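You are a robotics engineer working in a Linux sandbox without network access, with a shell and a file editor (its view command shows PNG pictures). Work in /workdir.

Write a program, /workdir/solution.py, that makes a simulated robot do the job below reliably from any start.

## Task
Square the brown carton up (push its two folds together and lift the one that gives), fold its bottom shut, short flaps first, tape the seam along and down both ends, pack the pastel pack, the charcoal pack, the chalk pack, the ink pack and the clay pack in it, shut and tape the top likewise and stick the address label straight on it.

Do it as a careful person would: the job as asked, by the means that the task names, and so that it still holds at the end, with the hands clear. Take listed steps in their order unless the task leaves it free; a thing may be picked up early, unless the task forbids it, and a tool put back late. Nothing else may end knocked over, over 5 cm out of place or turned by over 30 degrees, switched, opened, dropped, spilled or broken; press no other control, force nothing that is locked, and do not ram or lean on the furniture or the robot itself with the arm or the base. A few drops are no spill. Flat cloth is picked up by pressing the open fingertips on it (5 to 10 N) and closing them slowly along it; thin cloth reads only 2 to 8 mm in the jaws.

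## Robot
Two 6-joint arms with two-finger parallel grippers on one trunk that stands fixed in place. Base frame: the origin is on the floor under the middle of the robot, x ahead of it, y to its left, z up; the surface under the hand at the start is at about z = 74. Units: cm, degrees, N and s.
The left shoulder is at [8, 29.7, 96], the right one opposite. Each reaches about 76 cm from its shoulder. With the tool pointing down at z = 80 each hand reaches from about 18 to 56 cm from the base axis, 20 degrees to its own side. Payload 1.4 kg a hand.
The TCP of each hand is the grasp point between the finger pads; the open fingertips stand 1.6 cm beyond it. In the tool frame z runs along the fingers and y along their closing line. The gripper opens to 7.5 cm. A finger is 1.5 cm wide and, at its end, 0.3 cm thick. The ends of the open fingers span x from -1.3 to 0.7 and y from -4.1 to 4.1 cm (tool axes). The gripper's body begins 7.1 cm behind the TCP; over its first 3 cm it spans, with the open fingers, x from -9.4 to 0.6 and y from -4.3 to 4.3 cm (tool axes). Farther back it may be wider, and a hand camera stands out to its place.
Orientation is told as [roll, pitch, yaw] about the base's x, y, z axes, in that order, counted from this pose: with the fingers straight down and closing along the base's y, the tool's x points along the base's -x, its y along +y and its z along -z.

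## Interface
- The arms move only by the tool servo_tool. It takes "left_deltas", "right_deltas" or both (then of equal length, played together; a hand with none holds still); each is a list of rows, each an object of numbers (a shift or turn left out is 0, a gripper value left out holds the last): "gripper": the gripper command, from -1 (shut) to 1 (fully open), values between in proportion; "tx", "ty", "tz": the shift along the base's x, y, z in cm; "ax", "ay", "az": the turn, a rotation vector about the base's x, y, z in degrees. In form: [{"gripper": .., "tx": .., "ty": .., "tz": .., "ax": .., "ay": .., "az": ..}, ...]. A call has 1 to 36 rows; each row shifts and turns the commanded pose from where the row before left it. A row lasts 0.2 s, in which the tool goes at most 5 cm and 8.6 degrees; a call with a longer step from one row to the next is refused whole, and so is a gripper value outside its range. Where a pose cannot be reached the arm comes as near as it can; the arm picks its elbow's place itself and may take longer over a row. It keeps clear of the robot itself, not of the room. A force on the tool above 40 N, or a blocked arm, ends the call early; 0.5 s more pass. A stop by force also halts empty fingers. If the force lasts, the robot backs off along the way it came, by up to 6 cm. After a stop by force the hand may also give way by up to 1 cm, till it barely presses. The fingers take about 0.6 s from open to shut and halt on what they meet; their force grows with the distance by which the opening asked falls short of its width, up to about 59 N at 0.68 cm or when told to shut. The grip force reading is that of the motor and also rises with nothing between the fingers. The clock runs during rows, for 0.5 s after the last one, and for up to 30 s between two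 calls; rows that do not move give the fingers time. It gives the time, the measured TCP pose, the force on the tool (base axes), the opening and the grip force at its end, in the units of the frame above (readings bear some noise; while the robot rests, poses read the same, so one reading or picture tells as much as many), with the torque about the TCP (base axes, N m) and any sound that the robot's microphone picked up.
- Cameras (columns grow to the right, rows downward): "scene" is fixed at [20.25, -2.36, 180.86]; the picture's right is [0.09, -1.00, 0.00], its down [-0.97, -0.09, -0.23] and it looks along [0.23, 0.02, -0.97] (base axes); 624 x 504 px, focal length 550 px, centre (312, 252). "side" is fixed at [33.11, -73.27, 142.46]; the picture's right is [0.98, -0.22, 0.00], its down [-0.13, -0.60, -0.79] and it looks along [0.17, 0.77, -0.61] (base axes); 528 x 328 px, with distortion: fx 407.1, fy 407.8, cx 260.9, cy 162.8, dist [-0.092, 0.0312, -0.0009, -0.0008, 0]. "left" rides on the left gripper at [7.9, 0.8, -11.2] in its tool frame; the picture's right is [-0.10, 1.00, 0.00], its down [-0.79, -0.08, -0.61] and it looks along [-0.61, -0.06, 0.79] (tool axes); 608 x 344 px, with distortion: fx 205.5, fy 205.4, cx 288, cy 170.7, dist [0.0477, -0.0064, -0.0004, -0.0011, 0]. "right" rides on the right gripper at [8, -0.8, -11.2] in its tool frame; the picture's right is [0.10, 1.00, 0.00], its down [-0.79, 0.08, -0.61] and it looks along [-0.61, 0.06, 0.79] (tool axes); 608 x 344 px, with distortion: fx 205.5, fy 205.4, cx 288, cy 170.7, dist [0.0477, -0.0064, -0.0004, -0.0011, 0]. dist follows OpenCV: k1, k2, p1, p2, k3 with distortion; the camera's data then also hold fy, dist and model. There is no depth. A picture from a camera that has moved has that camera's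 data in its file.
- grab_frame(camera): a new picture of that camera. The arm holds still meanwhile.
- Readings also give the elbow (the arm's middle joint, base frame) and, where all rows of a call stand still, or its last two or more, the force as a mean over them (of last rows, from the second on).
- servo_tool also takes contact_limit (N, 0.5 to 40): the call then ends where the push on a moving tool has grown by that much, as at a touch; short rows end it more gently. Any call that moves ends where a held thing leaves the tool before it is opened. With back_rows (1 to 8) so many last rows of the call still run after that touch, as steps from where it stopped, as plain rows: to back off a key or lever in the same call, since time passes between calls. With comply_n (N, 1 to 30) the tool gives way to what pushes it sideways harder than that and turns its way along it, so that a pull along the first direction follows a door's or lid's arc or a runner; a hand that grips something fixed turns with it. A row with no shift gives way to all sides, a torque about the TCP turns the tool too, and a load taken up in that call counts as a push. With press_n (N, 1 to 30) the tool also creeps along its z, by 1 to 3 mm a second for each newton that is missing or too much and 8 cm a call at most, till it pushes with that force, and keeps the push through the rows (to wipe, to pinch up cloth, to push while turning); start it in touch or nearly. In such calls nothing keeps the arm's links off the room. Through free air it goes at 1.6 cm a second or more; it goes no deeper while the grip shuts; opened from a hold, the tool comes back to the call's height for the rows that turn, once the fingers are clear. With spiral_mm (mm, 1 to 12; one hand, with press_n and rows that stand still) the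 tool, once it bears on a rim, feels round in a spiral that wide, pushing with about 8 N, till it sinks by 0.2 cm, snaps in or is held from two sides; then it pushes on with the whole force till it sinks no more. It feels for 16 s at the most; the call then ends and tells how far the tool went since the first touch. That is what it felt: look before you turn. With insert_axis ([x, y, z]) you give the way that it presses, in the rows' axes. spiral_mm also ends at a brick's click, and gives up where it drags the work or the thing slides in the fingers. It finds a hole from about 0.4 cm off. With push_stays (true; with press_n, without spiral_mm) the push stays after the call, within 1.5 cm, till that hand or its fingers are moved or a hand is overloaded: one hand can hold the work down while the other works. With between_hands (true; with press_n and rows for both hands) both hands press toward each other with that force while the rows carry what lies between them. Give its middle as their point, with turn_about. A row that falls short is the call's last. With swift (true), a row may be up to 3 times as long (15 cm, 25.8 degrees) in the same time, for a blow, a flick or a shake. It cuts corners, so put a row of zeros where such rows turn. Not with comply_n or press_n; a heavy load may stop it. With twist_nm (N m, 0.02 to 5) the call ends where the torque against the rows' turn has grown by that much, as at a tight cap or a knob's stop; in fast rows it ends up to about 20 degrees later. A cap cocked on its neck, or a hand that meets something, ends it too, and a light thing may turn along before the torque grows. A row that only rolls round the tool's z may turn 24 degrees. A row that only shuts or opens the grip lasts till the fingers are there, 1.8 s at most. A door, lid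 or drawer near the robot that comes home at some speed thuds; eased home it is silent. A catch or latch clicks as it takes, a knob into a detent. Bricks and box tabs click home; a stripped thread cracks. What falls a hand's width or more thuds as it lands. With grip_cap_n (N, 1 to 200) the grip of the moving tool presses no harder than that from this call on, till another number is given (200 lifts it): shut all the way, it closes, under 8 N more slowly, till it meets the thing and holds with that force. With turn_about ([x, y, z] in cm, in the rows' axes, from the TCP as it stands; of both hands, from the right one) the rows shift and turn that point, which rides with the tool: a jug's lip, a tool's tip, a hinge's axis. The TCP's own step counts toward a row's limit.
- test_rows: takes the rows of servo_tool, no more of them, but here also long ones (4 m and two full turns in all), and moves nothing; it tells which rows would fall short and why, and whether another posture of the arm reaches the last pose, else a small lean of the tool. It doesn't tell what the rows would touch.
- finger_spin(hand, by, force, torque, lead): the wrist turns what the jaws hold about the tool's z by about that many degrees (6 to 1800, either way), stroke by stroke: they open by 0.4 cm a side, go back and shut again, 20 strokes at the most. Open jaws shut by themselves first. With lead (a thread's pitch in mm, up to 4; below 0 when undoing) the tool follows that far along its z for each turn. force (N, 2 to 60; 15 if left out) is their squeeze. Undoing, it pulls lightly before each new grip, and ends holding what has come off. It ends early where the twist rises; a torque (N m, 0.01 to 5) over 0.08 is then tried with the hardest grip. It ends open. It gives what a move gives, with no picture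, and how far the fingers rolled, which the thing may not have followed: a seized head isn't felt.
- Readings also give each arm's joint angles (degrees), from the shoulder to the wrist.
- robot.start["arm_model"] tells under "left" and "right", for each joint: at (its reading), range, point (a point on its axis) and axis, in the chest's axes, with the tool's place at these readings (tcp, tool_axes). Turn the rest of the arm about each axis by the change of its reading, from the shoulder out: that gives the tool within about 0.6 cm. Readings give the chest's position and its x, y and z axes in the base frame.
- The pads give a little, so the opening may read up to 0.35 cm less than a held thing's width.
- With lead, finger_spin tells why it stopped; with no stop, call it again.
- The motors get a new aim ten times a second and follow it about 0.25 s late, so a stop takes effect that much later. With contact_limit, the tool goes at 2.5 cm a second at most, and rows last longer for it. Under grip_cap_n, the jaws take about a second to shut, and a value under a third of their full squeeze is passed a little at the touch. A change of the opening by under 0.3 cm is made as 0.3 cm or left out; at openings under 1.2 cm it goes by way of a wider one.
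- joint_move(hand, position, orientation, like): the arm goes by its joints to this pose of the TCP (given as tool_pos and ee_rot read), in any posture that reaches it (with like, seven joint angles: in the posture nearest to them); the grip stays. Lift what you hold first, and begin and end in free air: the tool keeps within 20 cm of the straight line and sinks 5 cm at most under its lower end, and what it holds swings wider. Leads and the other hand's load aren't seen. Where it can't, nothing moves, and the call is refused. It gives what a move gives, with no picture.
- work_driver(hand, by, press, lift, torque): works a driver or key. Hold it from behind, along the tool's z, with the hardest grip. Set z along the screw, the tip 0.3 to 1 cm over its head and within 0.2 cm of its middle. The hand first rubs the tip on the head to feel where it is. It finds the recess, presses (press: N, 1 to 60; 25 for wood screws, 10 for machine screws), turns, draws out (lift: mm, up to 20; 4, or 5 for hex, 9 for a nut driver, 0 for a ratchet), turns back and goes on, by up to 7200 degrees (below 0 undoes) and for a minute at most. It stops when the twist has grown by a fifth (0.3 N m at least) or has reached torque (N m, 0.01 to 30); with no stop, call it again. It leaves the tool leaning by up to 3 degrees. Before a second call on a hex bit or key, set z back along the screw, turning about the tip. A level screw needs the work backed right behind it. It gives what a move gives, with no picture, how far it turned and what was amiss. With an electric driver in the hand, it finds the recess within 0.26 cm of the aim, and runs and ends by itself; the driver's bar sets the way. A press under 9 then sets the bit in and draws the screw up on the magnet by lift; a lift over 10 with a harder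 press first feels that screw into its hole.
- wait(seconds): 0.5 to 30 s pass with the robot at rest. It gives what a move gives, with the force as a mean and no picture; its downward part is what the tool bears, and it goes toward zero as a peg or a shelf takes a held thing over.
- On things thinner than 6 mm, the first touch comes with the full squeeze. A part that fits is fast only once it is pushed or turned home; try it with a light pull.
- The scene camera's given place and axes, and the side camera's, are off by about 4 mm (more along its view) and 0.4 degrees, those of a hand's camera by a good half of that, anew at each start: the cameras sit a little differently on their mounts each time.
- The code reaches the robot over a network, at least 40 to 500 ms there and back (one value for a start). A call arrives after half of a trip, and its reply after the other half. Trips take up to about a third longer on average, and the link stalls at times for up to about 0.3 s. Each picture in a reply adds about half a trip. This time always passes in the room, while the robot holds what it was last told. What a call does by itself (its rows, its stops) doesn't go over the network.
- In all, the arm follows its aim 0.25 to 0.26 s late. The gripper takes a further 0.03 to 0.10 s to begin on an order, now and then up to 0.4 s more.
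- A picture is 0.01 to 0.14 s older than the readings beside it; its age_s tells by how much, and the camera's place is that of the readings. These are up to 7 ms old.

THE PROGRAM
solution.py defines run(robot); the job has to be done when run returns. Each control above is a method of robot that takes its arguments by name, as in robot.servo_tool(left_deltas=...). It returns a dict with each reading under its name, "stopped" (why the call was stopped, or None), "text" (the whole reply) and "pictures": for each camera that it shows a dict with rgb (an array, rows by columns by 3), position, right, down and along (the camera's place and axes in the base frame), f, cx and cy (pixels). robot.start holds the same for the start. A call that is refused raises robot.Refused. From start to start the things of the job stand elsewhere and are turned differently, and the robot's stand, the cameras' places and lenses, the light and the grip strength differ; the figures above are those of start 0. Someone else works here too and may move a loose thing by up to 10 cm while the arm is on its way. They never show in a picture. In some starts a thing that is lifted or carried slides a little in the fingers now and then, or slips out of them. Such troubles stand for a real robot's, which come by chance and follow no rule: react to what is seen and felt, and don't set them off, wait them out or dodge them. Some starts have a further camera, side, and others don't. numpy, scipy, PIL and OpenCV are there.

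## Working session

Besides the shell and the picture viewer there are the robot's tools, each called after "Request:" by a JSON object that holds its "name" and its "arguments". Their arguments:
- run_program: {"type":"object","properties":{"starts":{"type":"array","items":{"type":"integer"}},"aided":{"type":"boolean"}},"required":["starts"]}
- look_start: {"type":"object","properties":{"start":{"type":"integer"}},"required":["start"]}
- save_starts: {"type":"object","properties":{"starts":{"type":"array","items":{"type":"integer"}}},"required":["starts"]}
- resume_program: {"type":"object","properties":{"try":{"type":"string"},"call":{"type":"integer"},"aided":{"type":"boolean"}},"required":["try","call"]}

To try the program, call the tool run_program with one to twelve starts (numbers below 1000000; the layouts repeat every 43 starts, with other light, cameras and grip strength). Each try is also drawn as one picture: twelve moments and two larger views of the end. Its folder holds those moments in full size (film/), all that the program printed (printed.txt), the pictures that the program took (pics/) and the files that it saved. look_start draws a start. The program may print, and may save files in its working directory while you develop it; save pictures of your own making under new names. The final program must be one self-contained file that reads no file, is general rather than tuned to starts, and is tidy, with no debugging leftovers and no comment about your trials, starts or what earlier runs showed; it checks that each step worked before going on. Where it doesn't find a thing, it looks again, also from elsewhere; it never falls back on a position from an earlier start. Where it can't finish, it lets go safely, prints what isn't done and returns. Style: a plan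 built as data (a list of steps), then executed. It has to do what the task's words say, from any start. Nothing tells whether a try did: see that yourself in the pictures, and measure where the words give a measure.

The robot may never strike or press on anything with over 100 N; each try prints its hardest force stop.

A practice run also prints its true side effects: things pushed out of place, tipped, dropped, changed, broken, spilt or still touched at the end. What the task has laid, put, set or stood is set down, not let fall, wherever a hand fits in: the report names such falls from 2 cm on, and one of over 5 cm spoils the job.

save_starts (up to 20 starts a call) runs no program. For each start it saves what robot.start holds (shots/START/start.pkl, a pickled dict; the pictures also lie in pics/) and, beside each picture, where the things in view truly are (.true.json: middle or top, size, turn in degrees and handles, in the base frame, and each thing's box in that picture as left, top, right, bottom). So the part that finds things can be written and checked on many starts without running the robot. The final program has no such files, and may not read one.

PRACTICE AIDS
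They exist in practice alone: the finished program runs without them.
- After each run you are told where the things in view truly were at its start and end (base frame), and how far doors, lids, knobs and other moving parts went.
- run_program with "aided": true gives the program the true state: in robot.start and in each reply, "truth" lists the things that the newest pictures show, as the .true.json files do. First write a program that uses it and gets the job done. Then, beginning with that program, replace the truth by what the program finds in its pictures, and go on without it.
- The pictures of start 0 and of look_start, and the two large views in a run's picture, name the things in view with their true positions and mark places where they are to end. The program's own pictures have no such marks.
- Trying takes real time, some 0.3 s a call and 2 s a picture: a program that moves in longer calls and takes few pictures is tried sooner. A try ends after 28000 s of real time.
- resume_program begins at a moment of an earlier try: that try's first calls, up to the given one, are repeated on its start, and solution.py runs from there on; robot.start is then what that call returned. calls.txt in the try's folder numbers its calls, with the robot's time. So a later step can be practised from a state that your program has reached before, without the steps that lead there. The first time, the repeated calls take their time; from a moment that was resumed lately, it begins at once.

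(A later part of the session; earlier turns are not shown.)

```bash
cd /workdir; cat parts/p2* parts/p4*
```

```text
# ---------------------------------------------------------------- pictures

# Hues as (log red/green, log blue/green), counted from the blue mat's.
HUES = {
    "mat": [(0, 0), (0.08, -0.03), (-0.06, 0.04)],
    "grey": [(0.24, -0.17), (0.32, -0.25)],
    "brown": [(0.48, -0.48), (0.56, -0.58)],
    "orange": [(0.7, -0.72), (0.82, -0.95), (0.92, -1.3)],
    "yellow": [(0.42, -0.9), (0.5, -1.3)],
    "red": [(0.72, -0.3), (1.0, -0.34), (1.35, -0.5)],
    "green": [(0.05, -0.42), (-0.15, -0.56), (-0.35, -0.72)],
    "blue": [(0.1, 0.17), (0, 0.3), (-0.12, 0.45)],
}
COLOURS = list(HUES) + ["dark", "white", "hidden"]
HIDDEN = COLOURS.index("hidden")
MAT_TONE = vec(-0.25, 0.16, 4.7)
CORNERS = np.array([(x, y, z) for x in (-1, 1) for y in (-1, 1) for z in (-1, 1)])


def colour_map(rgb):
    """For each pixel, its place in COLOURS."""
    log = np.log(cv2.GaussianBlur(rgb.astype(np.float32), (0, 0), 0.6) + 4)
    tone = np.stack([log[..., 0] - log[..., 1], log[..., 2] - log[..., 1], log.mean(-1)], -1)
    mat = (norm(tone[..., :2] - MAT_TONE[:2]) < 0.2) & (tone[..., 2] > 3.8)
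    tone -= np.median(tone[mat], 0) if mat.sum() > 3000 else MAT_TONE
    colours = np.argmin([np.min([np.hypot(tone[..., 0] - a, tone[..., 1] - b) for a, b in hues], 0) for hues in HUES.values()], 0)
    mat = (norm(tone[..., :2]) < 0.1).astype(np.float32)
    light = tone[..., 2] - cv2.blur(mat * tone[..., 2], (51, 51)) / (cv2.blur(mat, (51, 51)) + 0.02)
    grey = colours == COLOURS.index("grey")
    colours[grey & (light < -0.3)] = COLOURS.index("dark")
    colours[grey & (light > 0.3)] = COLOURS.index("white")
    return colours.astype(np.uint8)


def corners(solid):
    centre, rotation, half = solid
    return centre + (CORNERS * half) @ rotation.T


def hand_parts(pose, width):
    """The fingers and the gripper's body as convex sets of points."""
    finger = np.array([(x, y, z) for z, wide, thick in ((1.8, 1.2, 0.5), (-4.5, 7, 2.4), (-7.1, 9, 2.4))
                       for x in (0.9, -wide) for y in (width / 2 - 0.15, width / 2 + thick)])
    body = corners(block((-4.4, 0, -8.6), (5.2, 5.5, 1.7)))
    return [pose[0] + part @ pose[1].T for part in (finger, finger * (1, -1, 1), body)]


class View:
    """A picture sorted into colours, with the robot's own arms blanked."""

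    def __init__(self, picture, rig=None, correction=UNMOVED):
        rotation = Rotation.from_matrix(np.array([picture[name] for name in ("right", "down", "along")]).T).as_matrix()
        self.origin, self.axes = compose(correction, (vec(*picture["position"]), rotation))
        self.focal = vec(picture["f"], picture.get("fy", picture["f"]))
        self.centre = vec(picture["cx"], picture["cy"])
        self.rgb = picture["rgb"]
        if "dist" in picture:
            matrix = np.array([(self.focal[0], 0, self.centre[0]), (0, self.focal[1], self.centre[1]), (0, 0, 1)])
            self.rgb = cv2.undistort(self.rgb, matrix, vec(*picture["dist"]))
        self.colours = colour_map(self.rgb)
        hidden = (self.rgb.max(-1) == 0).astype(np.uint8) if "dist" in picture else np.zeros_like(self.colours)
        for hand in SIDE if rig else ():
            pose = rig.pose(hand)
            hidden |= self.outline(hand_parts(pose, rig.width(hand)))
            if norm(pose[0] - self.origin) > 15:
                centres, radii = arm_balls(hand, inverse(hand, *pose)[0], hand_balls(0)[-4:])
                for pixel, depth, radius in zip(self.project(centres), self.depth(centres), radii + 1):
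                    if depth > radius:
                        cv2.circle(hidden, tuple(pixel.astype(int).tolist()), int(self.focal[0] * radius / depth), 1, -1)
        self.colours[hidden > 0] = HIDDEN

    def depth(self, points):
        return (points - self.origin) @ self.axes[:, 2]

    def project(self, points):
        local = (points - self.origin) @ self.axes
        return self.centre + self.focal * np.clip(local[..., :2] / np.maximum(local[..., 2:], 0.5), -20, 20)

    def on_level(self, pixels, z):
        """Where the sight lines of pixels meet a height."""
        rays = np.concatenate([(pixels - self.centre) / self.focal, np.ones_like(pixels[..., :1])], -1) @ self.axes.T
        return self.origin + rays * (z - self.origin[2]) / np.minimum(rays[..., 2:], -1e-3)

    def weights(self, other=0.0, **weights):
        return np.array([weights.get(name, 0 if name == "hidden" else other) for name in COLOURS], np.float32)[self.colours]

    def colour_at(self, points):
        pixels = self.project(points).round().astype(int)
        inside = ((pixels >= 0) & (pixels < self.colours.shape[::-1])).all(-1)
        pixels = pixels * inside[..., None]
        return np.array(COLOURS)[np.where(inside, self.colours[pixels[..., 1], pixels[..., 0]], HIDDEN)]

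    def outline(self, parts):
        """The pixels that convex sets of points cover."""
        mask = np.zeros_like(self.colours)
        for part in parts:
            if self.depth(part).max() > 1:
                cv2.fillConvexPoly(mask, cv2.convexHull((self.project(part) * 16).round().astype(np.int32)), 1, shift=4)
        return mask

    def blank(self, *solids):
        self.colours[self.outline([corners(solid) for solid in solids]) > 0] = HIDDEN

    def share(self, parts, *colours):
        """The part of an outline's visible pixels that has one of these colours, and their number."""
        seen = self.colours[(self.outline(parts) > 0) & (self.colours != HIDDEN)]
        return np.isin(seen, [COLOURS.index(name) for name in colours]).sum() / max(len(seen), 1), len(seen)

    def patches(self, z, least, *colours):
        """The points, at a height, of each patch of these colours that covers so many square cm; largest first."""
        mask = np.isin(self.colours, [COLOURS.index(name) for name in colours]).astype(np.uint8)
        mask = cv2.morphologyEx(cv2.morphologyEx(mask, cv2.MORPH_OPEN, np.ones((2, 2))), cv2.MORPH_CLOSE, np.ones((3, 3)))
        count, labels, stats, _ = cv2.connectedComponentsWithStats(mask)
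        found = []
        for label in 1 + np.flatnonzero(stats[1:, 4] > 12):
            points = self.on_level(np.argwhere(labels == label)[:, ::-1].astype(float), z)
            area = np.sum(self.depth(points) ** 3) / self.focal.prod() / (self.origin[2] - z)
            if area > least:
                found.append((area, points))
        return [points for _, points in sorted(found, key=lambda item: -item[0])]

    def spots(self, z, apart, *colours):
        """The thickest spots of these colours, at a height and so far apart."""
        mask = np.isin(self.colours, [COLOURS.index(name) for name in colours]).astype(np.uint8)
        thickness = cv2.distanceTransform(cv2.morphologyEx(mask, cv2.MORPH_CLOSE, np.ones((2, 2))), cv2.DIST_L2, 5)
        rows, columns = np.nonzero((thickness >= cv2.dilate(thickness, np.ones((7, 7)))) & (thickness > 1.5))
        points = self.on_level(np.stack([columns, rows], -1).astype(float), z)
        sizes, found = thickness[rows, columns] * self.depth(points) / self.focal[0], []
        for i in np.argsort(-sizes):
            if 0.45 < sizes[i] < 5 and all(norm(points[i, :2] - other) > apart for other in found):
                found.append(points[i, :2])
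        return found

    def fit(self, layers, starts, steps, doubt=lambda values: 0):
        """The values with which a shape best covers its colours.

        Each layer is a function from values to convex parts, with a weight for each pixel.
        """
        def cost(values):
            return doubt(values) - sum(cv2.sumElems(cv2.copyTo(weights, self.outline(shape(values))))[0] for shape, weights in layers)

        def refine(values, scale):
            simplex = values + scale * np.vstack([np.zeros(len(steps)), np.diag(steps)])
            return minimize(cost, values, method="Nelder-Mead", options=dict(initial_simplex=simplex, xatol=0.1 * scale, fatol=1e9)).x

        best = min((refine(values, 1) for values in sorted((vec(*start) for start in starts), key=cost)[:4]), key=cost)
        return refine(refine(best, 0.5), 0.25)


# ---------------------------------------------------------------- looking round

TIP = vec(0, 0, 1.6)
PARKED = {"left": (vec(11, 11, 99), turn(Z, -80) @ DOWN), "right": (vec(11, -47, 99), turn(Z, -80) @ DOWN)}
ASIDE = (vec(30, 28, 97), turn(Z, -40) @ DOWN)
# Joint angles, the same for both arms: high ones to search from, and unlike ones that show how far the joints are off.
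LOOKOUTS = np.array([(0, 0, 82, 86, 90, 0), (25, 12, 72, 84, 90, -5), (15, -18, 100, 84, 90, 35)])
POSTURES = np.array([(-7, 41, 75, 75, 38, 0), (8, 17, 103, 34, 62, 67), (43, 24, 84, 55, 72, 89), (55, 25, 92, 68, 117, 41),
                     (20, 7, 117, 46, 91, 37), (34, -4, 134, 25, 113, -20), (29, 12, 112, 65, 95, -75), (21, 31, 77, 61, 91, -35)])
LASTING_ERRORS, PASSING_ERRORS = vec(1.5, 1.5, 1.5, 4, 2.5, 3, 2, 1.2, 0.8), vec(0.25, 0.25, 0.25, 0.6, 0.6, 0.5, 0.1, 0.1, 0.1)


def leaning(towards, lean, roll=0):
    """Tool axes with the fingers leant from straight down towards a heading; unrolled, the camera is underneath."""
    return turn(Z, towards) @ turn(Y, -lean) @ DOWN @ turn(Z, roll)


def margin(hand, *poses):
    return inverse(hand, *stacked(poses))[1].min()


def footprint(place, size, z=TABLE + 1):
    """Points that cover a thing's outline at a height."""
    return on(place, [(x * size[0], y * size[1], 0) for x in np.linspace(-0.5, 0.5, 5) for y in (-0.5, 0, 0.5)], z)


class Job(Rig):
    """The robot with what it knows of the things."""

    def __init__(self, robot):
        super().__init__(robot)
        self.front, self.work, self.pack_taken_at, self.loosened, self.places = None, None, None, False, {}
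        self.crease, self.flaps, self.anchors, self.grasp, self.skew = BOTTOM_UP, dict.fromkeys(FLAPS, 0), set(), None, 0
        self.solids["wall"] = block((50, 47, 110), (90, 5, 60))
        self.solids["things"] = block((60, 0, TABLE), (45, 70, 8))

    def picture(self, camera):
        return self.call("grab_frame", camera=camera)["pictures"][camera]

    def view(self, camera="scene"):
        picture = self.picture(camera)
        return View(picture, self, compose(self.pose(camera), undo(self.read_pose(camera))) if camera in SIDE else UNMOVED)

    def views(self, name):
        """Looks at a thing: first as the arms are, then with them out of the way, then from elsewhere."""
        yield self.view()
        self.park(*[hand for hand in SIDE if not self.held[hand]])
        yield self.view()
        if "side" in self.robot.start["pictures"]:
            yield self.view("side")
        hand = "right" if name in ("gun", "label") else "left"
        for q in LOOKOUTS:
            if not self.held[hand] and self.clearance(hand, q) > 2:
                self.travel(hand, forward(hand, q)[:2], hold=2)
                yield self.view(hand)

    def park(self, *hands):
        for hand in hands:
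            if norm(self.aim[hand][0] - PARKED[hand][0]) > 3:
                self.travel(hand, PARKED[hand])

    def room(self, hand, poses, width=0, ignore=()):
        """The least joint margin and the least gap of an arm at these poses."""
        q, margins = inverse(hand, *stacked(poses))
        return margins.min(), self.clearance(hand, q, width, ignore, other=False).min() if margins.min() > 0 else 0

    def gap(self, points, *ignore):
        return min(block_distance(solid, points).min() for name, solid in self.solids.items() if not name.startswith(("table", *ignore)))

    def note(self, name, place):
        """Keeps a thing's place, and its bulk as something to keep clear of."""
        self.places[name] = place
        if name in PACKS:
            self.solids[name] = standing(place, PACKS[name][1])
        elif name == "flat":
            self.solids["carton"] = standing(place, (37.5, 25, 1.2))
        elif name == "tube":
            self.solids["carton"] = standing(place, (23.5, 25, 15.8))
        elif name == "carton":
            self.solids["carton"] = standing(place, (22.8, 15.8, self.crease + LID - TABLE + FLAP * cos(min(self.flaps.values()))))
        elif name == "label":
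            self.solids["feeder"] = standing((*on(place, (2.6, 0, 0))[:2], place[2]), (12, 12, LABEL_Z - TABLE))
        elif name == "gun":
            self.solids["gun handle"] = standing((*on(place, (1, 0, 0))[:2], place[2]), (14, 2.4, 4.5))
            for yaw in (0, 60, 120):
                self.solids[f"gun roll {yaw}"] = standing((*on(place, ROLL)[:2], yaw), (9.8, 5.6, 5.6))
            self.solids["gun nose"] = standing((*on(place, (21, -2, 0))[:2], place[2]), (7.5, 5.5, 5.8))

    def forget(self, name):
        self.solids = {key: solid for key, solid in self.solids.items() if not key.startswith(name)}

    def on_table(self, spot):
        return self.front < spot[0] < self.front + 55 and -25 < spot[1] < 55 and all(
            block_distance(self.solids[name], at_height(spot, TABLE + 2)) > -1 for name in ("wall", "board", "carton") if name in self.solids)

    def seek(self, view, name):
        """Looks for a thing in one picture, and notes it. Tells whether it was seen."""
        if name in PACKS:
            view.blank(*[(centre, rotation, half + 0.8) for key, (centre, rotation, half) in self.solids.items() if key.startswith(("feeder", "gun"))])
            place = find_pack(view, name, self.on_table)
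        elif name == "tube":
            place = find_brown(view, tube_shape, self.places[name], 0.5)
            place = place if place is not None and abs(place[3] - 90) < 25 else None
        elif name == "carton":
            place = find_brown(view, lambda values: carton_shape(values, self.crease, self.flaps), self.places[name])
        elif name == "label":
            place = find_label(view)
        else:
            place = {"flat": find_flat, "gun": find_gun}[name](view, self.places.get(name))
        dbg(self, "seek", name, place)
        if place is not None:
            self.note(name, place)
        return place is not None

    def find(self, name):
        if not any(self.seek(view, name) for view in self.views(name)):
            raise Failed(f"the {name} is nowhere to be seen")
        return self.places[name]

    def seek_near(self, name):
        """Looks at a pack with the left hand's camera, else from elsewhere. Tells how far it is from where it was."""
        known, here = self.places[name], self.aim["left"]
        place = find_pack(self.view("left"), name, lambda spot: around(known, 18)(spot) and self.on_table(spot))
        dbg(self, "seek near", name, place)
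        if place is None:
            self.park("left")
            place = self.find(name)
            self.travel("left", here, hold=1)
        self.note(name, place)
        return norm((place - known)[:2])

    def moved(self, name, by=1.5):
        """Looks again as the arms are, and tells whether a thing is no longer where it was."""
        known = self.places[name]
        return self.seek(self.view(), name) and max(norm(self.places[name][:2] - known[:2]), abs(self.places[name][2] - known[2]) / 5) > by


class Sighting:
    """A hand camera's picture, which tells how far the outlines of things on the mat lie from where they should."""

    def __init__(self, hand, pose, view):
        self.hand, self.view, self.q = hand, view, inverse(hand, *pose)[0]
        self.mount = compose(undo(pose), (view.origin, view.axes))
        mat, hidden = (view.colours == COLOURS.index("mat")).astype(np.uint8), view.colours == HIDDEN
        mat = cv2.morphologyEx(cv2.morphologyEx(mat, cv2.MORPH_OPEN, np.ones((3, 3))), cv2.MORPH_CLOSE, np.ones((3, 3)))
        hidden[[0, -1]] = hidden[:, [0, -1]] = True
        mat = mat[tuple(distance_transform_edt(hidden, return_indices=True)[1])] > 0
        self.inside = cv2.GaussianBlur(np.where(mat, distance_transform_edt(mat) - 0.5, 0.5 - distance_transform_edt(~mat)), (0, 0), 1)
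        self.free = distance_transform_edt(~hidden)

    def sample(self, image, points, errors):
        """A picture's values at points, for an arm with these errors."""
        self.view.origin, self.view.axes = compose(truly(self.hand, self.q, errors), self.mount)
        return map_coordinates(image, self.view.project(points).T[::-1], order=1, mode="nearest")

    def misses(self, solids, errors):
        """How far inside the mat the solids' outlines lie, in pixels, and how that grows with each error."""
        parts = [corners(solid) for solid in solids]
        points = np.vstack([np.linspace(part[i], part[i ^ bit], int(norm(part[i] - part[i ^ bit]) / 1.2) + 2)[1:-1]
                            for part in parts for i in range(8) for bit in (1, 2, 4) if i & bit])
        points = points[(self.sample(self.free, points, errors) > 3) & (self.view.depth(points) > 3)]
        points = points[self.sample(cv2.distanceTransform(self.view.outline(parts), cv2.DIST_L2, 3), points, errors) < 1.1]
        slopes = [self.sample(self.inside, points, errors + step) - self.sample(self.inside, points, errors - step) for step in np.eye(9) / 10]
        return self.sample(self.inside, points, errors), 5 * np.array(slopes).T


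def fit_errors(sightings, flat, packs):
    """How far an arm's joints and place are off, and the share of the outlines that then fits.

    Each posture has errors of its own besides, from play and sag.
    """
    spread = np.r_[LASTING_ERRORS, np.tile(PASSING_ERRORS, len(sightings))]
    values, pick = np.zeros(len(spread)), np.eye(len(spread)).reshape(-1, 9, len(spread))
    for scale in np.geomspace(40, 1, 24):
        normal, pull, fitting = np.diag(spread ** -2), -values / spread ** 2, []
        for each, mix in zip(sightings, pick[0] + pick[1:]):
            misses, slopes = each.misses(flat + packs * int(scale < 6), mix @ values)
            weighted = (slopes @ mix).T / (1 + (misses / scale) ** 2) ** 2 / (2 * min(scale, 10)) ** 2
            normal, pull = normal + weighted @ slopes @ mix, pull - weighted @ misses
            fitting += list(abs(misses) < 2)
        values += np.linalg.solve(normal, pull)
    return values[:9], sum(fitting) / max(len(fitting), 200)


def calibrate(job, hand):
    """Looks at the things in several postures, and so learns where a hand truly is."""
    sightings = []
    for q in POSTURES:
        job.travel(hand, forward(hand, q)[:2], width=0, hold=2)
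        picture = job.picture(hand)
        sightings.append(Sighting(hand, job.read_pose(hand), View(picture, job)))
    job.park(hand)
    errors, fitting = fit_errors(sightings, flat_panels(job.places["flat"]), [job.solids[name] for name in PACKS])
    dbg(job, "errors", errors, 100 * fitting)
    if job.moved("flat", 0.8) or fitting < 0.35:
        raise Failed(f"the {hand} hand's pictures do not agree with the scene camera's")
    job.errors[hand] = errors
    job.aim[hand] = job.corrected(hand, job.asked[hand])


def choose_work_place(job):
    """The spot where the carton can turn freely, in good reach and with room for the gun's nose at its right end."""
    def cost(spot):
        outline = np.vstack([footprint((*spot, yaw), (22.8, 15.8)) for yaw in (90, 120, TAPING_YAW)])
        nose = on((*spot, TAPING_YAW), [(s, 0, 5) for s in (-14, -17)], TABLE)
        return (norm((spot - (40.5, 0)) * (1, 0.7)) + 4 * max(0, job.front + 9.5 - spot[0])
                + 4 * max(0, 2 - job.gap(outline, "carton", "body", "gun", *PACKS)) + 4 * max(0, 3 - job.gap(nose, "carton", "gun", *PACKS)))

    return min((vec(x, y) for x in np.arange(39, 44, 0.5) for y in np.arange(-2, 2.6, 0.5)), key=cost)


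def survey(job):
    """Finds the room and all the things."""
    job.park(*SIDE)
    view = job.view()
    job.front, solids = find_room(view)
    job.solids.update(solids)
    for name in [name for name in ("flat", "label", "gun", *PACKS) if not job.seek(view, name)]:
        job.find(name)
    job.forget("things")
    job.work = choose_work_place(job)
    dbg(job, "work", job.work, job.front)
```

```bash
cd /workdir; cat parts/p6* 
```

```text
# ---------------------------------------------------------------- the flaps

FACE = vec(0.4, 0, 1.6)


def other(hand):
    return "right" if hand == "left" else "left"


def short_grip(job, depth):
    """The left hand's pose on the upright short flap at its end."""
    along, across = axes(job.places["carton"])
    rotation = frame(sin(28) * across - cos(28) * Z, -across)
    point = at_height(job.places["carton"], job.crease + 3) + HALF_LONG * along + 0.5 * across
    return backed(placing(TIP, point, rotation), (4.5 - depth) / cos(28))


def long_grip(job, depth):
    """The right hand's pose on the upright near long flap."""
    along, across = axes(job.places["carton"])
    lean = 44 - 1.3 * depth
    point = at_height(job.places["carton"], job.crease + 7.85 - depth) + (0.6 * depth - 9.7) * along - HALF_SHORT * across
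    return placing(TIP, point, frame(sin(lean) * along - cos(lean) * Z, -along))


def hold_flap(job, hand, grip):
    """Holds the carton still by an upright flap."""
    if hand in job.anchors:
        return
    for _ in range(3):
        job.travel(hand, grip(job, -2), width=5, hold=1)
        if job.anchors or not job.moved("carton"):
            break
    job.line(hand, shifted(grip(job, 4.5), job.aim[hand][0] - job.pose(hand)[0]), speed=2, hold=1)
    job.settle(hand, grip(job, 4.5)[0], 0.3, 1)
    job.grip(hand, 0, grip_cap_n=200)
    dbg(job, "hold", hand, job.width(hand), "truth")
    if not 0.1 < job.width(hand) < 1:
        raise Failed("the fingers missed the flap")
    job.anchors.add(hand)


def leave_flap(job, hand, grip):
    if hand in job.anchors:
        job.grip(hand, 5)
        job.line(hand, grip(job, -2))
        job.anchors.remove(hand)


def at_long_wall(job, hand):
    """The tool's axes and the spot of it that touches. The left hand leans in along the far wall, the right one against the near wall."""
    along, across = axes(job.places["carton"])
    if hand == "left":
        return turn(along, -5) @ frame(-sin(53) * along - cos(53) * Z, along), FACE
    return leaning(heading(across), 36, 85), TIP


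class Bender:
    """Pushes a flap over with shut fingertips. It feels where they are, and adapts its push so that they do not slide."""

    # How far to bend, the first force, the angle by which the flap may run ahead, the fingertips' last distance from the
    # crease, and how far the wall gives way unfelt for each newton.
    WAYS = {"left": (153, 6, 6, 5.8, 0), "right": (153, 6, 6, 5.8, 0), "far": (87, 8.3, 3, 4.7, 0.06), "near": (87, 8.3, 3, 5.2, 0.06)}

    def __init__(self, job, name):
        self.job, self.name, self.short, self.hand = job, name, name in SIDE, {"far": "left", "near": "right"}.get(name, name)
        self.until, self.force, self.lead, self.last_radius, self.give = self.WAYS[name]
        self.along, self.across = axes(job.places["carton"])
        self.end = SIDE[self.hand] * self.along
        self.out, self.edge = (self.end, self.across) if self.short else (SIDE[self.hand] * self.across, self.end)
        self.hinge = at_height(job.places["carton"], job.crease)
        self.hinge += HALF_LONG * self.out if self.short else HALF_SHORT * self.out + 0.8 * self.end + 0.35 * Z
        self.angle, self.farther, self.aside, self.drift = job.flaps[name], 0, 0, 0 * Z

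    def flap(self, angle):
        return cos(angle) * Z - sin(angle) * self.out

    def crease(self, angle, force):
        return self.hinge + self.drift - self.give * force * cos(angle) * self.out

    def radius(self, angle):
        return np.interp(angle, (25, 70), (5.8 if self.short else 5.6, self.last_radius))

    def contact(self, angle):
        """The tool's axes, and the spot of it that touches."""
        if not self.short:
            return at_long_wall(self.job, self.hand)
        lean, spin = np.interp(angle, (0, 60, 80, 100, 130, 160), (28, 34, 38, 40, 28, 12)), np.interp(angle, (15, 60), (0, 90))
        rotation = turn(self.along, -10) @ frame(-sin(lean) * self.end - cos(lean) * Z, sin(spin) * self.end - cos(spin) * self.across)
        return rotation, vec(0.4 * sin(spin), 0, 1.6)

    def aim(self, angle, force=0, off=0, held_as=None):
        rotation, spot = self.contact(angle if held_as is None else held_as)
        point = self.crease(angle, force) + self.aside * self.edge
        point += (self.radius(angle) + self.farther) * self.flap(angle) - (0.3 + off) * self.flap(angle + 90)
        return bearing(self.hand, spot, point, rotation, force * self.flap(angle + 90))

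    def way(self):
        return self.hand, [self.aim(0, off=2.7)] + [self.aim(angle) for angle in range(0, self.until, 20)]

    def feel(self, goal, force):
        """The flap's angle, and how far the fingertips are from the crease and from their place along it."""
        arm = self.job.spot(self.hand, self.contact(goal)[1]) + 0.3 * self.flap(goal + 90) - self.crease(goal, force)
        return goal + wrap(np.degrees(np.arctan2(-arm @ self.out, arm[2])) - goal), np.hypot(arm @ self.out, arm[2]), arm @ self.edge

    def bend(self, backing, drift):
        """Bends the flap step by step, and tells whether it got there.

        The other hand takes the push: backing gives its aim for a level force, and drift how far the carton has given way.
        """
        job, hand, force, before = self.job, self.hand, self.force, self.aim(self.angle, off=2.7)
        job.travel(hand, before, width=0, hold=1)
        job.settle(hand, before[0], 0.3, 1)
        lag = (job.aim[hand][0] - before[0]) * self.short
        self.farther, self.aside = lag @ self.flap(self.angle), lag @ self.edge
        steps = [(self.angle, 0), (self.angle + 15, 0.6 * force), (self.angle + 23, force)]
        for _ in range(24):
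            job.follow({hand: [self.aim(*step) for step in steps], other(hand): [backing(push * cos(angle)) for angle, push in steps]},
                       speed=1.2, spin=5)
            self.drift, goal = drift(), steps[-1][0]
            self.angle, reach, off = self.feel(goal, force)
            dbg(job, self.name, round(goal), round(self.angle), reach, off, force, self.farther, self.drift @ self.out, *["truth"] * (not self.short))
            if not 2.8 < reach < 7.7 or not self.short and self.angle > 102:
                job.flaps[self.name] = max(job.flaps[self.name], 0.62 * goal)
                break
            job.flaps[self.name] = max(job.flaps[self.name], 0.62 * self.angle - 3)
            if self.angle > self.until:
                return True
            force = np.clip(force + 0.12 * (goal + self.lead - self.angle), 3, 13)
            self.farther = np.clip(self.farther * (1 if self.short else 0.6) + 0.45 * (self.radius(self.angle) - reach), -1.2, 1.4 if self.short else 0.6)
            self.aside = np.clip(self.aside - 0.5 * off, -1.5, 1.5) * self.short
            steps = [(min(self.angle + 10, self.until + 7), force)]
        return False

    def finish(self, bent):
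        """Holds the bent flap till its crease has set, and lets it spring back."""
        job = self.job
        if not bent:
            here = job.pose(self.hand)
            job.line(self.hand, here, shifted(here, 4 * Z), shifted(here, self.out + 9 * Z), speed=2)
            raise Failed(f"the fingers slid off the {self.name} flap")
        job.wait(3 if self.short else 5)
        dbg(job, "bent", vec(*self.feel(self.angle, 0)), "truth")
        self.farther = self.aside = 0
        steps = [(at, off) for at, off in ((130, 0), (100, 0), (75, 1), (55, 2.5)) if at < self.angle] + [(30, 5)]
        job.line(self.hand, *[self.aim(at, off=off, held_as=self.angle) for at, off in steps], speed=2)
        job.note("carton", job.places["carton"])


def keep_in_reach(job, name):
    """Looks at the carton, and steers it back if it stands so that the hands cannot hold it and fold a short flap."""
    job.find("carton")
    ways = [("left", [short_grip(job, -2)]), ("right", [long_grip(job, -2)]), Bender(job, name).way()]
    if any(min(job.room(hand, poses, 0, ("carton", *PACKS))) < 0 for hand, poses in ways):
        steer(job, 96, 0.8)


def fold_short(job, name):
    """Bends a short flap far in, so that it springs back to level. The other hand holds an upright flap."""
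    anchor = other(name)
    if not job.anchors:
        keep_in_reach(job, name)
    hold_flap(job, anchor, long_grip if anchor == "right" else short_grip)
    leave_flap(job, name, short_grip if name == "left" else long_grip)
    bender, rest, origin = Bender(job, name), job.aim[anchor], job.pose(anchor)[0]
    bent = bender.bend(lambda push: pushing(anchor, rest, 0 * Z, 0.6 * push * bender.out), lambda: (job.pose(anchor)[0] - origin) * (1, 1, 0))
    job.line(anchor, rest)
    bender.finish(bent)


def behind_wall(job, hand, force=0, off=0, up=0):
    """The aim with which shut fingers back a long wall at its crease: the left hand's the far one, the right hand's the near one."""
    along, across = axes(job.places["carton"])
    (rotation, spot), (s, thick) = at_long_wall(job, hand), ((-0.5, 1.2) if hand == "left" else (1, 0.3))
    point = at_height(job.places["carton"], job.crease - 2 + up) + s * along + (HALF_SHORT + thick + off) * SIDE[hand] * across
    return bearing(hand, spot, point, rotation, -force * (SIDE[hand] * across + 0.25 * Z))


def fold_long(job, name):
    """Folds a long flap while the other hand backs the opposite wall."""
    hand = "right" if name == "far" else "left"
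    leave_flap(job, "right", long_grip)
    steer(job, TAPING_YAW, 1.2 if name == "far" else 1.8)
    for _ in range(3):
        job.travel(hand, behind_wall(job, hand, 0, 2.5, 3), width=0, hold=1)
        if not job.moved("carton"):
            break
    job.line(hand, behind_wall(job, hand, 0, 2), hold=1, speed=1.5)
    job.settle(hand, behind_wall(job, hand, 0, 2)[0], 0.3, 1)
    job.line(hand, behind_wall(job, hand), speed=0.7)
    bender, wall = Bender(job, name), behind_wall(job, hand)[0]
    bent = bender.bend(lambda push: behind_wall(job, hand, 0.8 * push), lambda: (job.pose(hand)[0] - wall) @ bender.out * bender.out)
    job.line(hand, behind_wall(job, hand), behind_wall(job, hand, 0, 3), behind_wall(job, hand, 0, 3, 5))
    bender.finish(bent)


# ---------------------------------------------------------------- moving the carton between two fingertips

PIVOT_Z = 82.6


class Clamp:
    """Holds the carton with shut fingertips on the middles of its end walls, or of its sides.

    Fingers that lean by 42 degrees or less get a hold on the card; flatter ones reach farther, but slide.
    """

    def __init__(self, job, z, lean, roll, force, swing=10, sideways=False):
        self.job, self.z, self.lean, self.roll, self.force, self.swing, self.sideways = job, z, lean, roll, force, swing, sideways

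    def axis(self, place, limit=(0, 180)):
        return axes((0, 0, np.clip(place[2] - 90 * self.sideways, *limit)))[0]

    def pose(self, hand, place, off=0, up=0):
        side, half = SIDE[hand], HALF_SHORT if self.sideways else HALF_LONG
        facing = self.axis(place, vec(69, 111) + 11 * side)
        rotation = turn(facing, -self.swing) @ leaning(heading(-side * facing), self.lean, -self.roll * side)
        return placing(TIP, at_height(place, self.z + up) + (half + 0.5 + off) * side * self.axis(place), rotation)

    def reaches(self, *places):
        rooms = [self.job.room(hand, [self.pose(hand, place, off) for place in places for off in (0, 2.5)], 0, ("carton", *PACKS)) for hand in SIDE]
        return all(joints > 0 and gap > -0.5 for joints, gap in rooms)

    def carry(self, places, up=0, share=1, speed=1, spin=4, hold=1, **options):
        self.job.follow({hand: [pushing(hand, self.pose(hand, place, 0, up), TIP, 0.45 * Z * (up > 1) - share * self.force * side * self.axis(place))
                                for place in places] for hand, side in SIDE.items()}, speed, spin, hold=hold, **options)

    def take(self):
        job = self.job
        for _ in range(3):
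            for hand in SIDE:
                job.travel(hand, self.pose(hand, job.places["carton"], 2.5), width=0, hold=1)
            if not job.moved("carton"):
                break
        place = job.places["carton"][:3]
        for hand in SIDE:
            job.settle(hand, self.pose(hand, place, 2.5)[0], 0.25, 1)
        for share in (0, 1):
            self.carry([place], share=share, hold=share)
        return place

    def leave(self, place):
        self.job.follow({hand: [self.pose(hand, place, off, up) for off, up in ((0, 0), (2.5, 0), (3, 3))] for hand in SIDE}, speed=1.5)
        self.job.note("carton", place)


def choose_clamp(job, place, goal):
    """A hold that brings the carton to a goal, or else as far towards it as can be, and that place."""
    z, lean, force = job.crease - 2.5, np.interp(job.work[0], (41, 43.5), (50, 56)), 5.5 if job.crease == BOTTOM_UP else 8
    for share in (1, 0.6, 0.3):
        to = place + share * (goal - place)
        for swing in (10, 25, 40, -10):
            for fits, clamp in ((max(place[2], to[2]) < 120, Clamp(job, z, 42, 70, force, swing)),
                                (min(place[2], to[2]) > 120, Clamp(job, z, 42, 70, force, swing, True)), (True, Clamp(job, z, lean, 10, force, swing))):
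                if fits and clamp.reaches(place, to):
                    return clamp, to
    raise Failed("the carton is out of reach")


def astray(place, goal):
    """How far a place is from a goal, in shares of what does no harm."""
    return max(norm((place - goal)[:2]) / 2.5, abs(place[2] - goal[2]) / 5)


def steer(job, yaw, slack=1):
    """Slides and turns the carton to the work place, unless it is near enough. The fingers lead it by as much as it trails."""
    goal = vec(*job.work, yaw)
    for passes in range(5):
        place = job.find("carton")[:3]
        if astray(place, goal) < slack + 0.2 * passes:
            return
        clamp, to = choose_clamp(job, place, goal)
        aim, ahead = clamp.take(), to
        for _ in range(4):
            clamp.carry(np.linspace(aim, ahead, int(astray(aim, ahead) / 3) + 2)[1:], speed=1.2, hold=2)
            job.note("carton", ahead)
            job.seek(job.view(), "carton")
            before, place, aim = place, job.places["carton"][:3], ahead
            ahead = to + np.clip(aim + 0.8 * (to - place) - to, (-2.5, -2.5, -16), (2.5, 2.5, 16))
            dbg(job, "steer", clamp.lean, clamp.sideways, clamp.swing, to, aim, place)
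            if not 0.5 < astray(place, to) < astray(before, to) + 0.3 or clamp.lean > 45 or not clamp.reaches(ahead):
                break
        clamp.leave((aim + place) / 2)
    raise Failed("the carton would not follow the fingers")


def turn_over(job):
    """Lifts the carton by its ends, below its middle, so that its shut end swings down."""
    steer(job, 90, 1.8)
    x, clamp = max(min(job.work[0], 40), job.front + 9), Clamp(job, PIVOT_Z, 42, 70, 7, 20)
    goal = vec(x - 1, max(job.work[1], 1.5 * (x - 40)), 90)
    clamp.carry(np.linspace(clamp.take(), goal, 4)[1:], hold=0)
    for clamp.swing, hold in ((20, 1), (-20, 3), (0, 1)):
        clamp.carry([goal], 7.4, spin=5, hold=hold)
    dbg(job, "hung", "truth")
    clamp.carry([goal], 2.5, hold=0)
    clamp.carry([goal], 0, speed=0.3, may_stop=True)
    clamp.leave(goal)
    if tape_leg(job, "left")[:, 0].min() > LEG_CONTRAST:
        raise Failed("the carton did not swing over")
    job.crease, job.flaps = UPRIGHT, dict.fromkeys(FLAPS, 0)
    job.find("carton")
```

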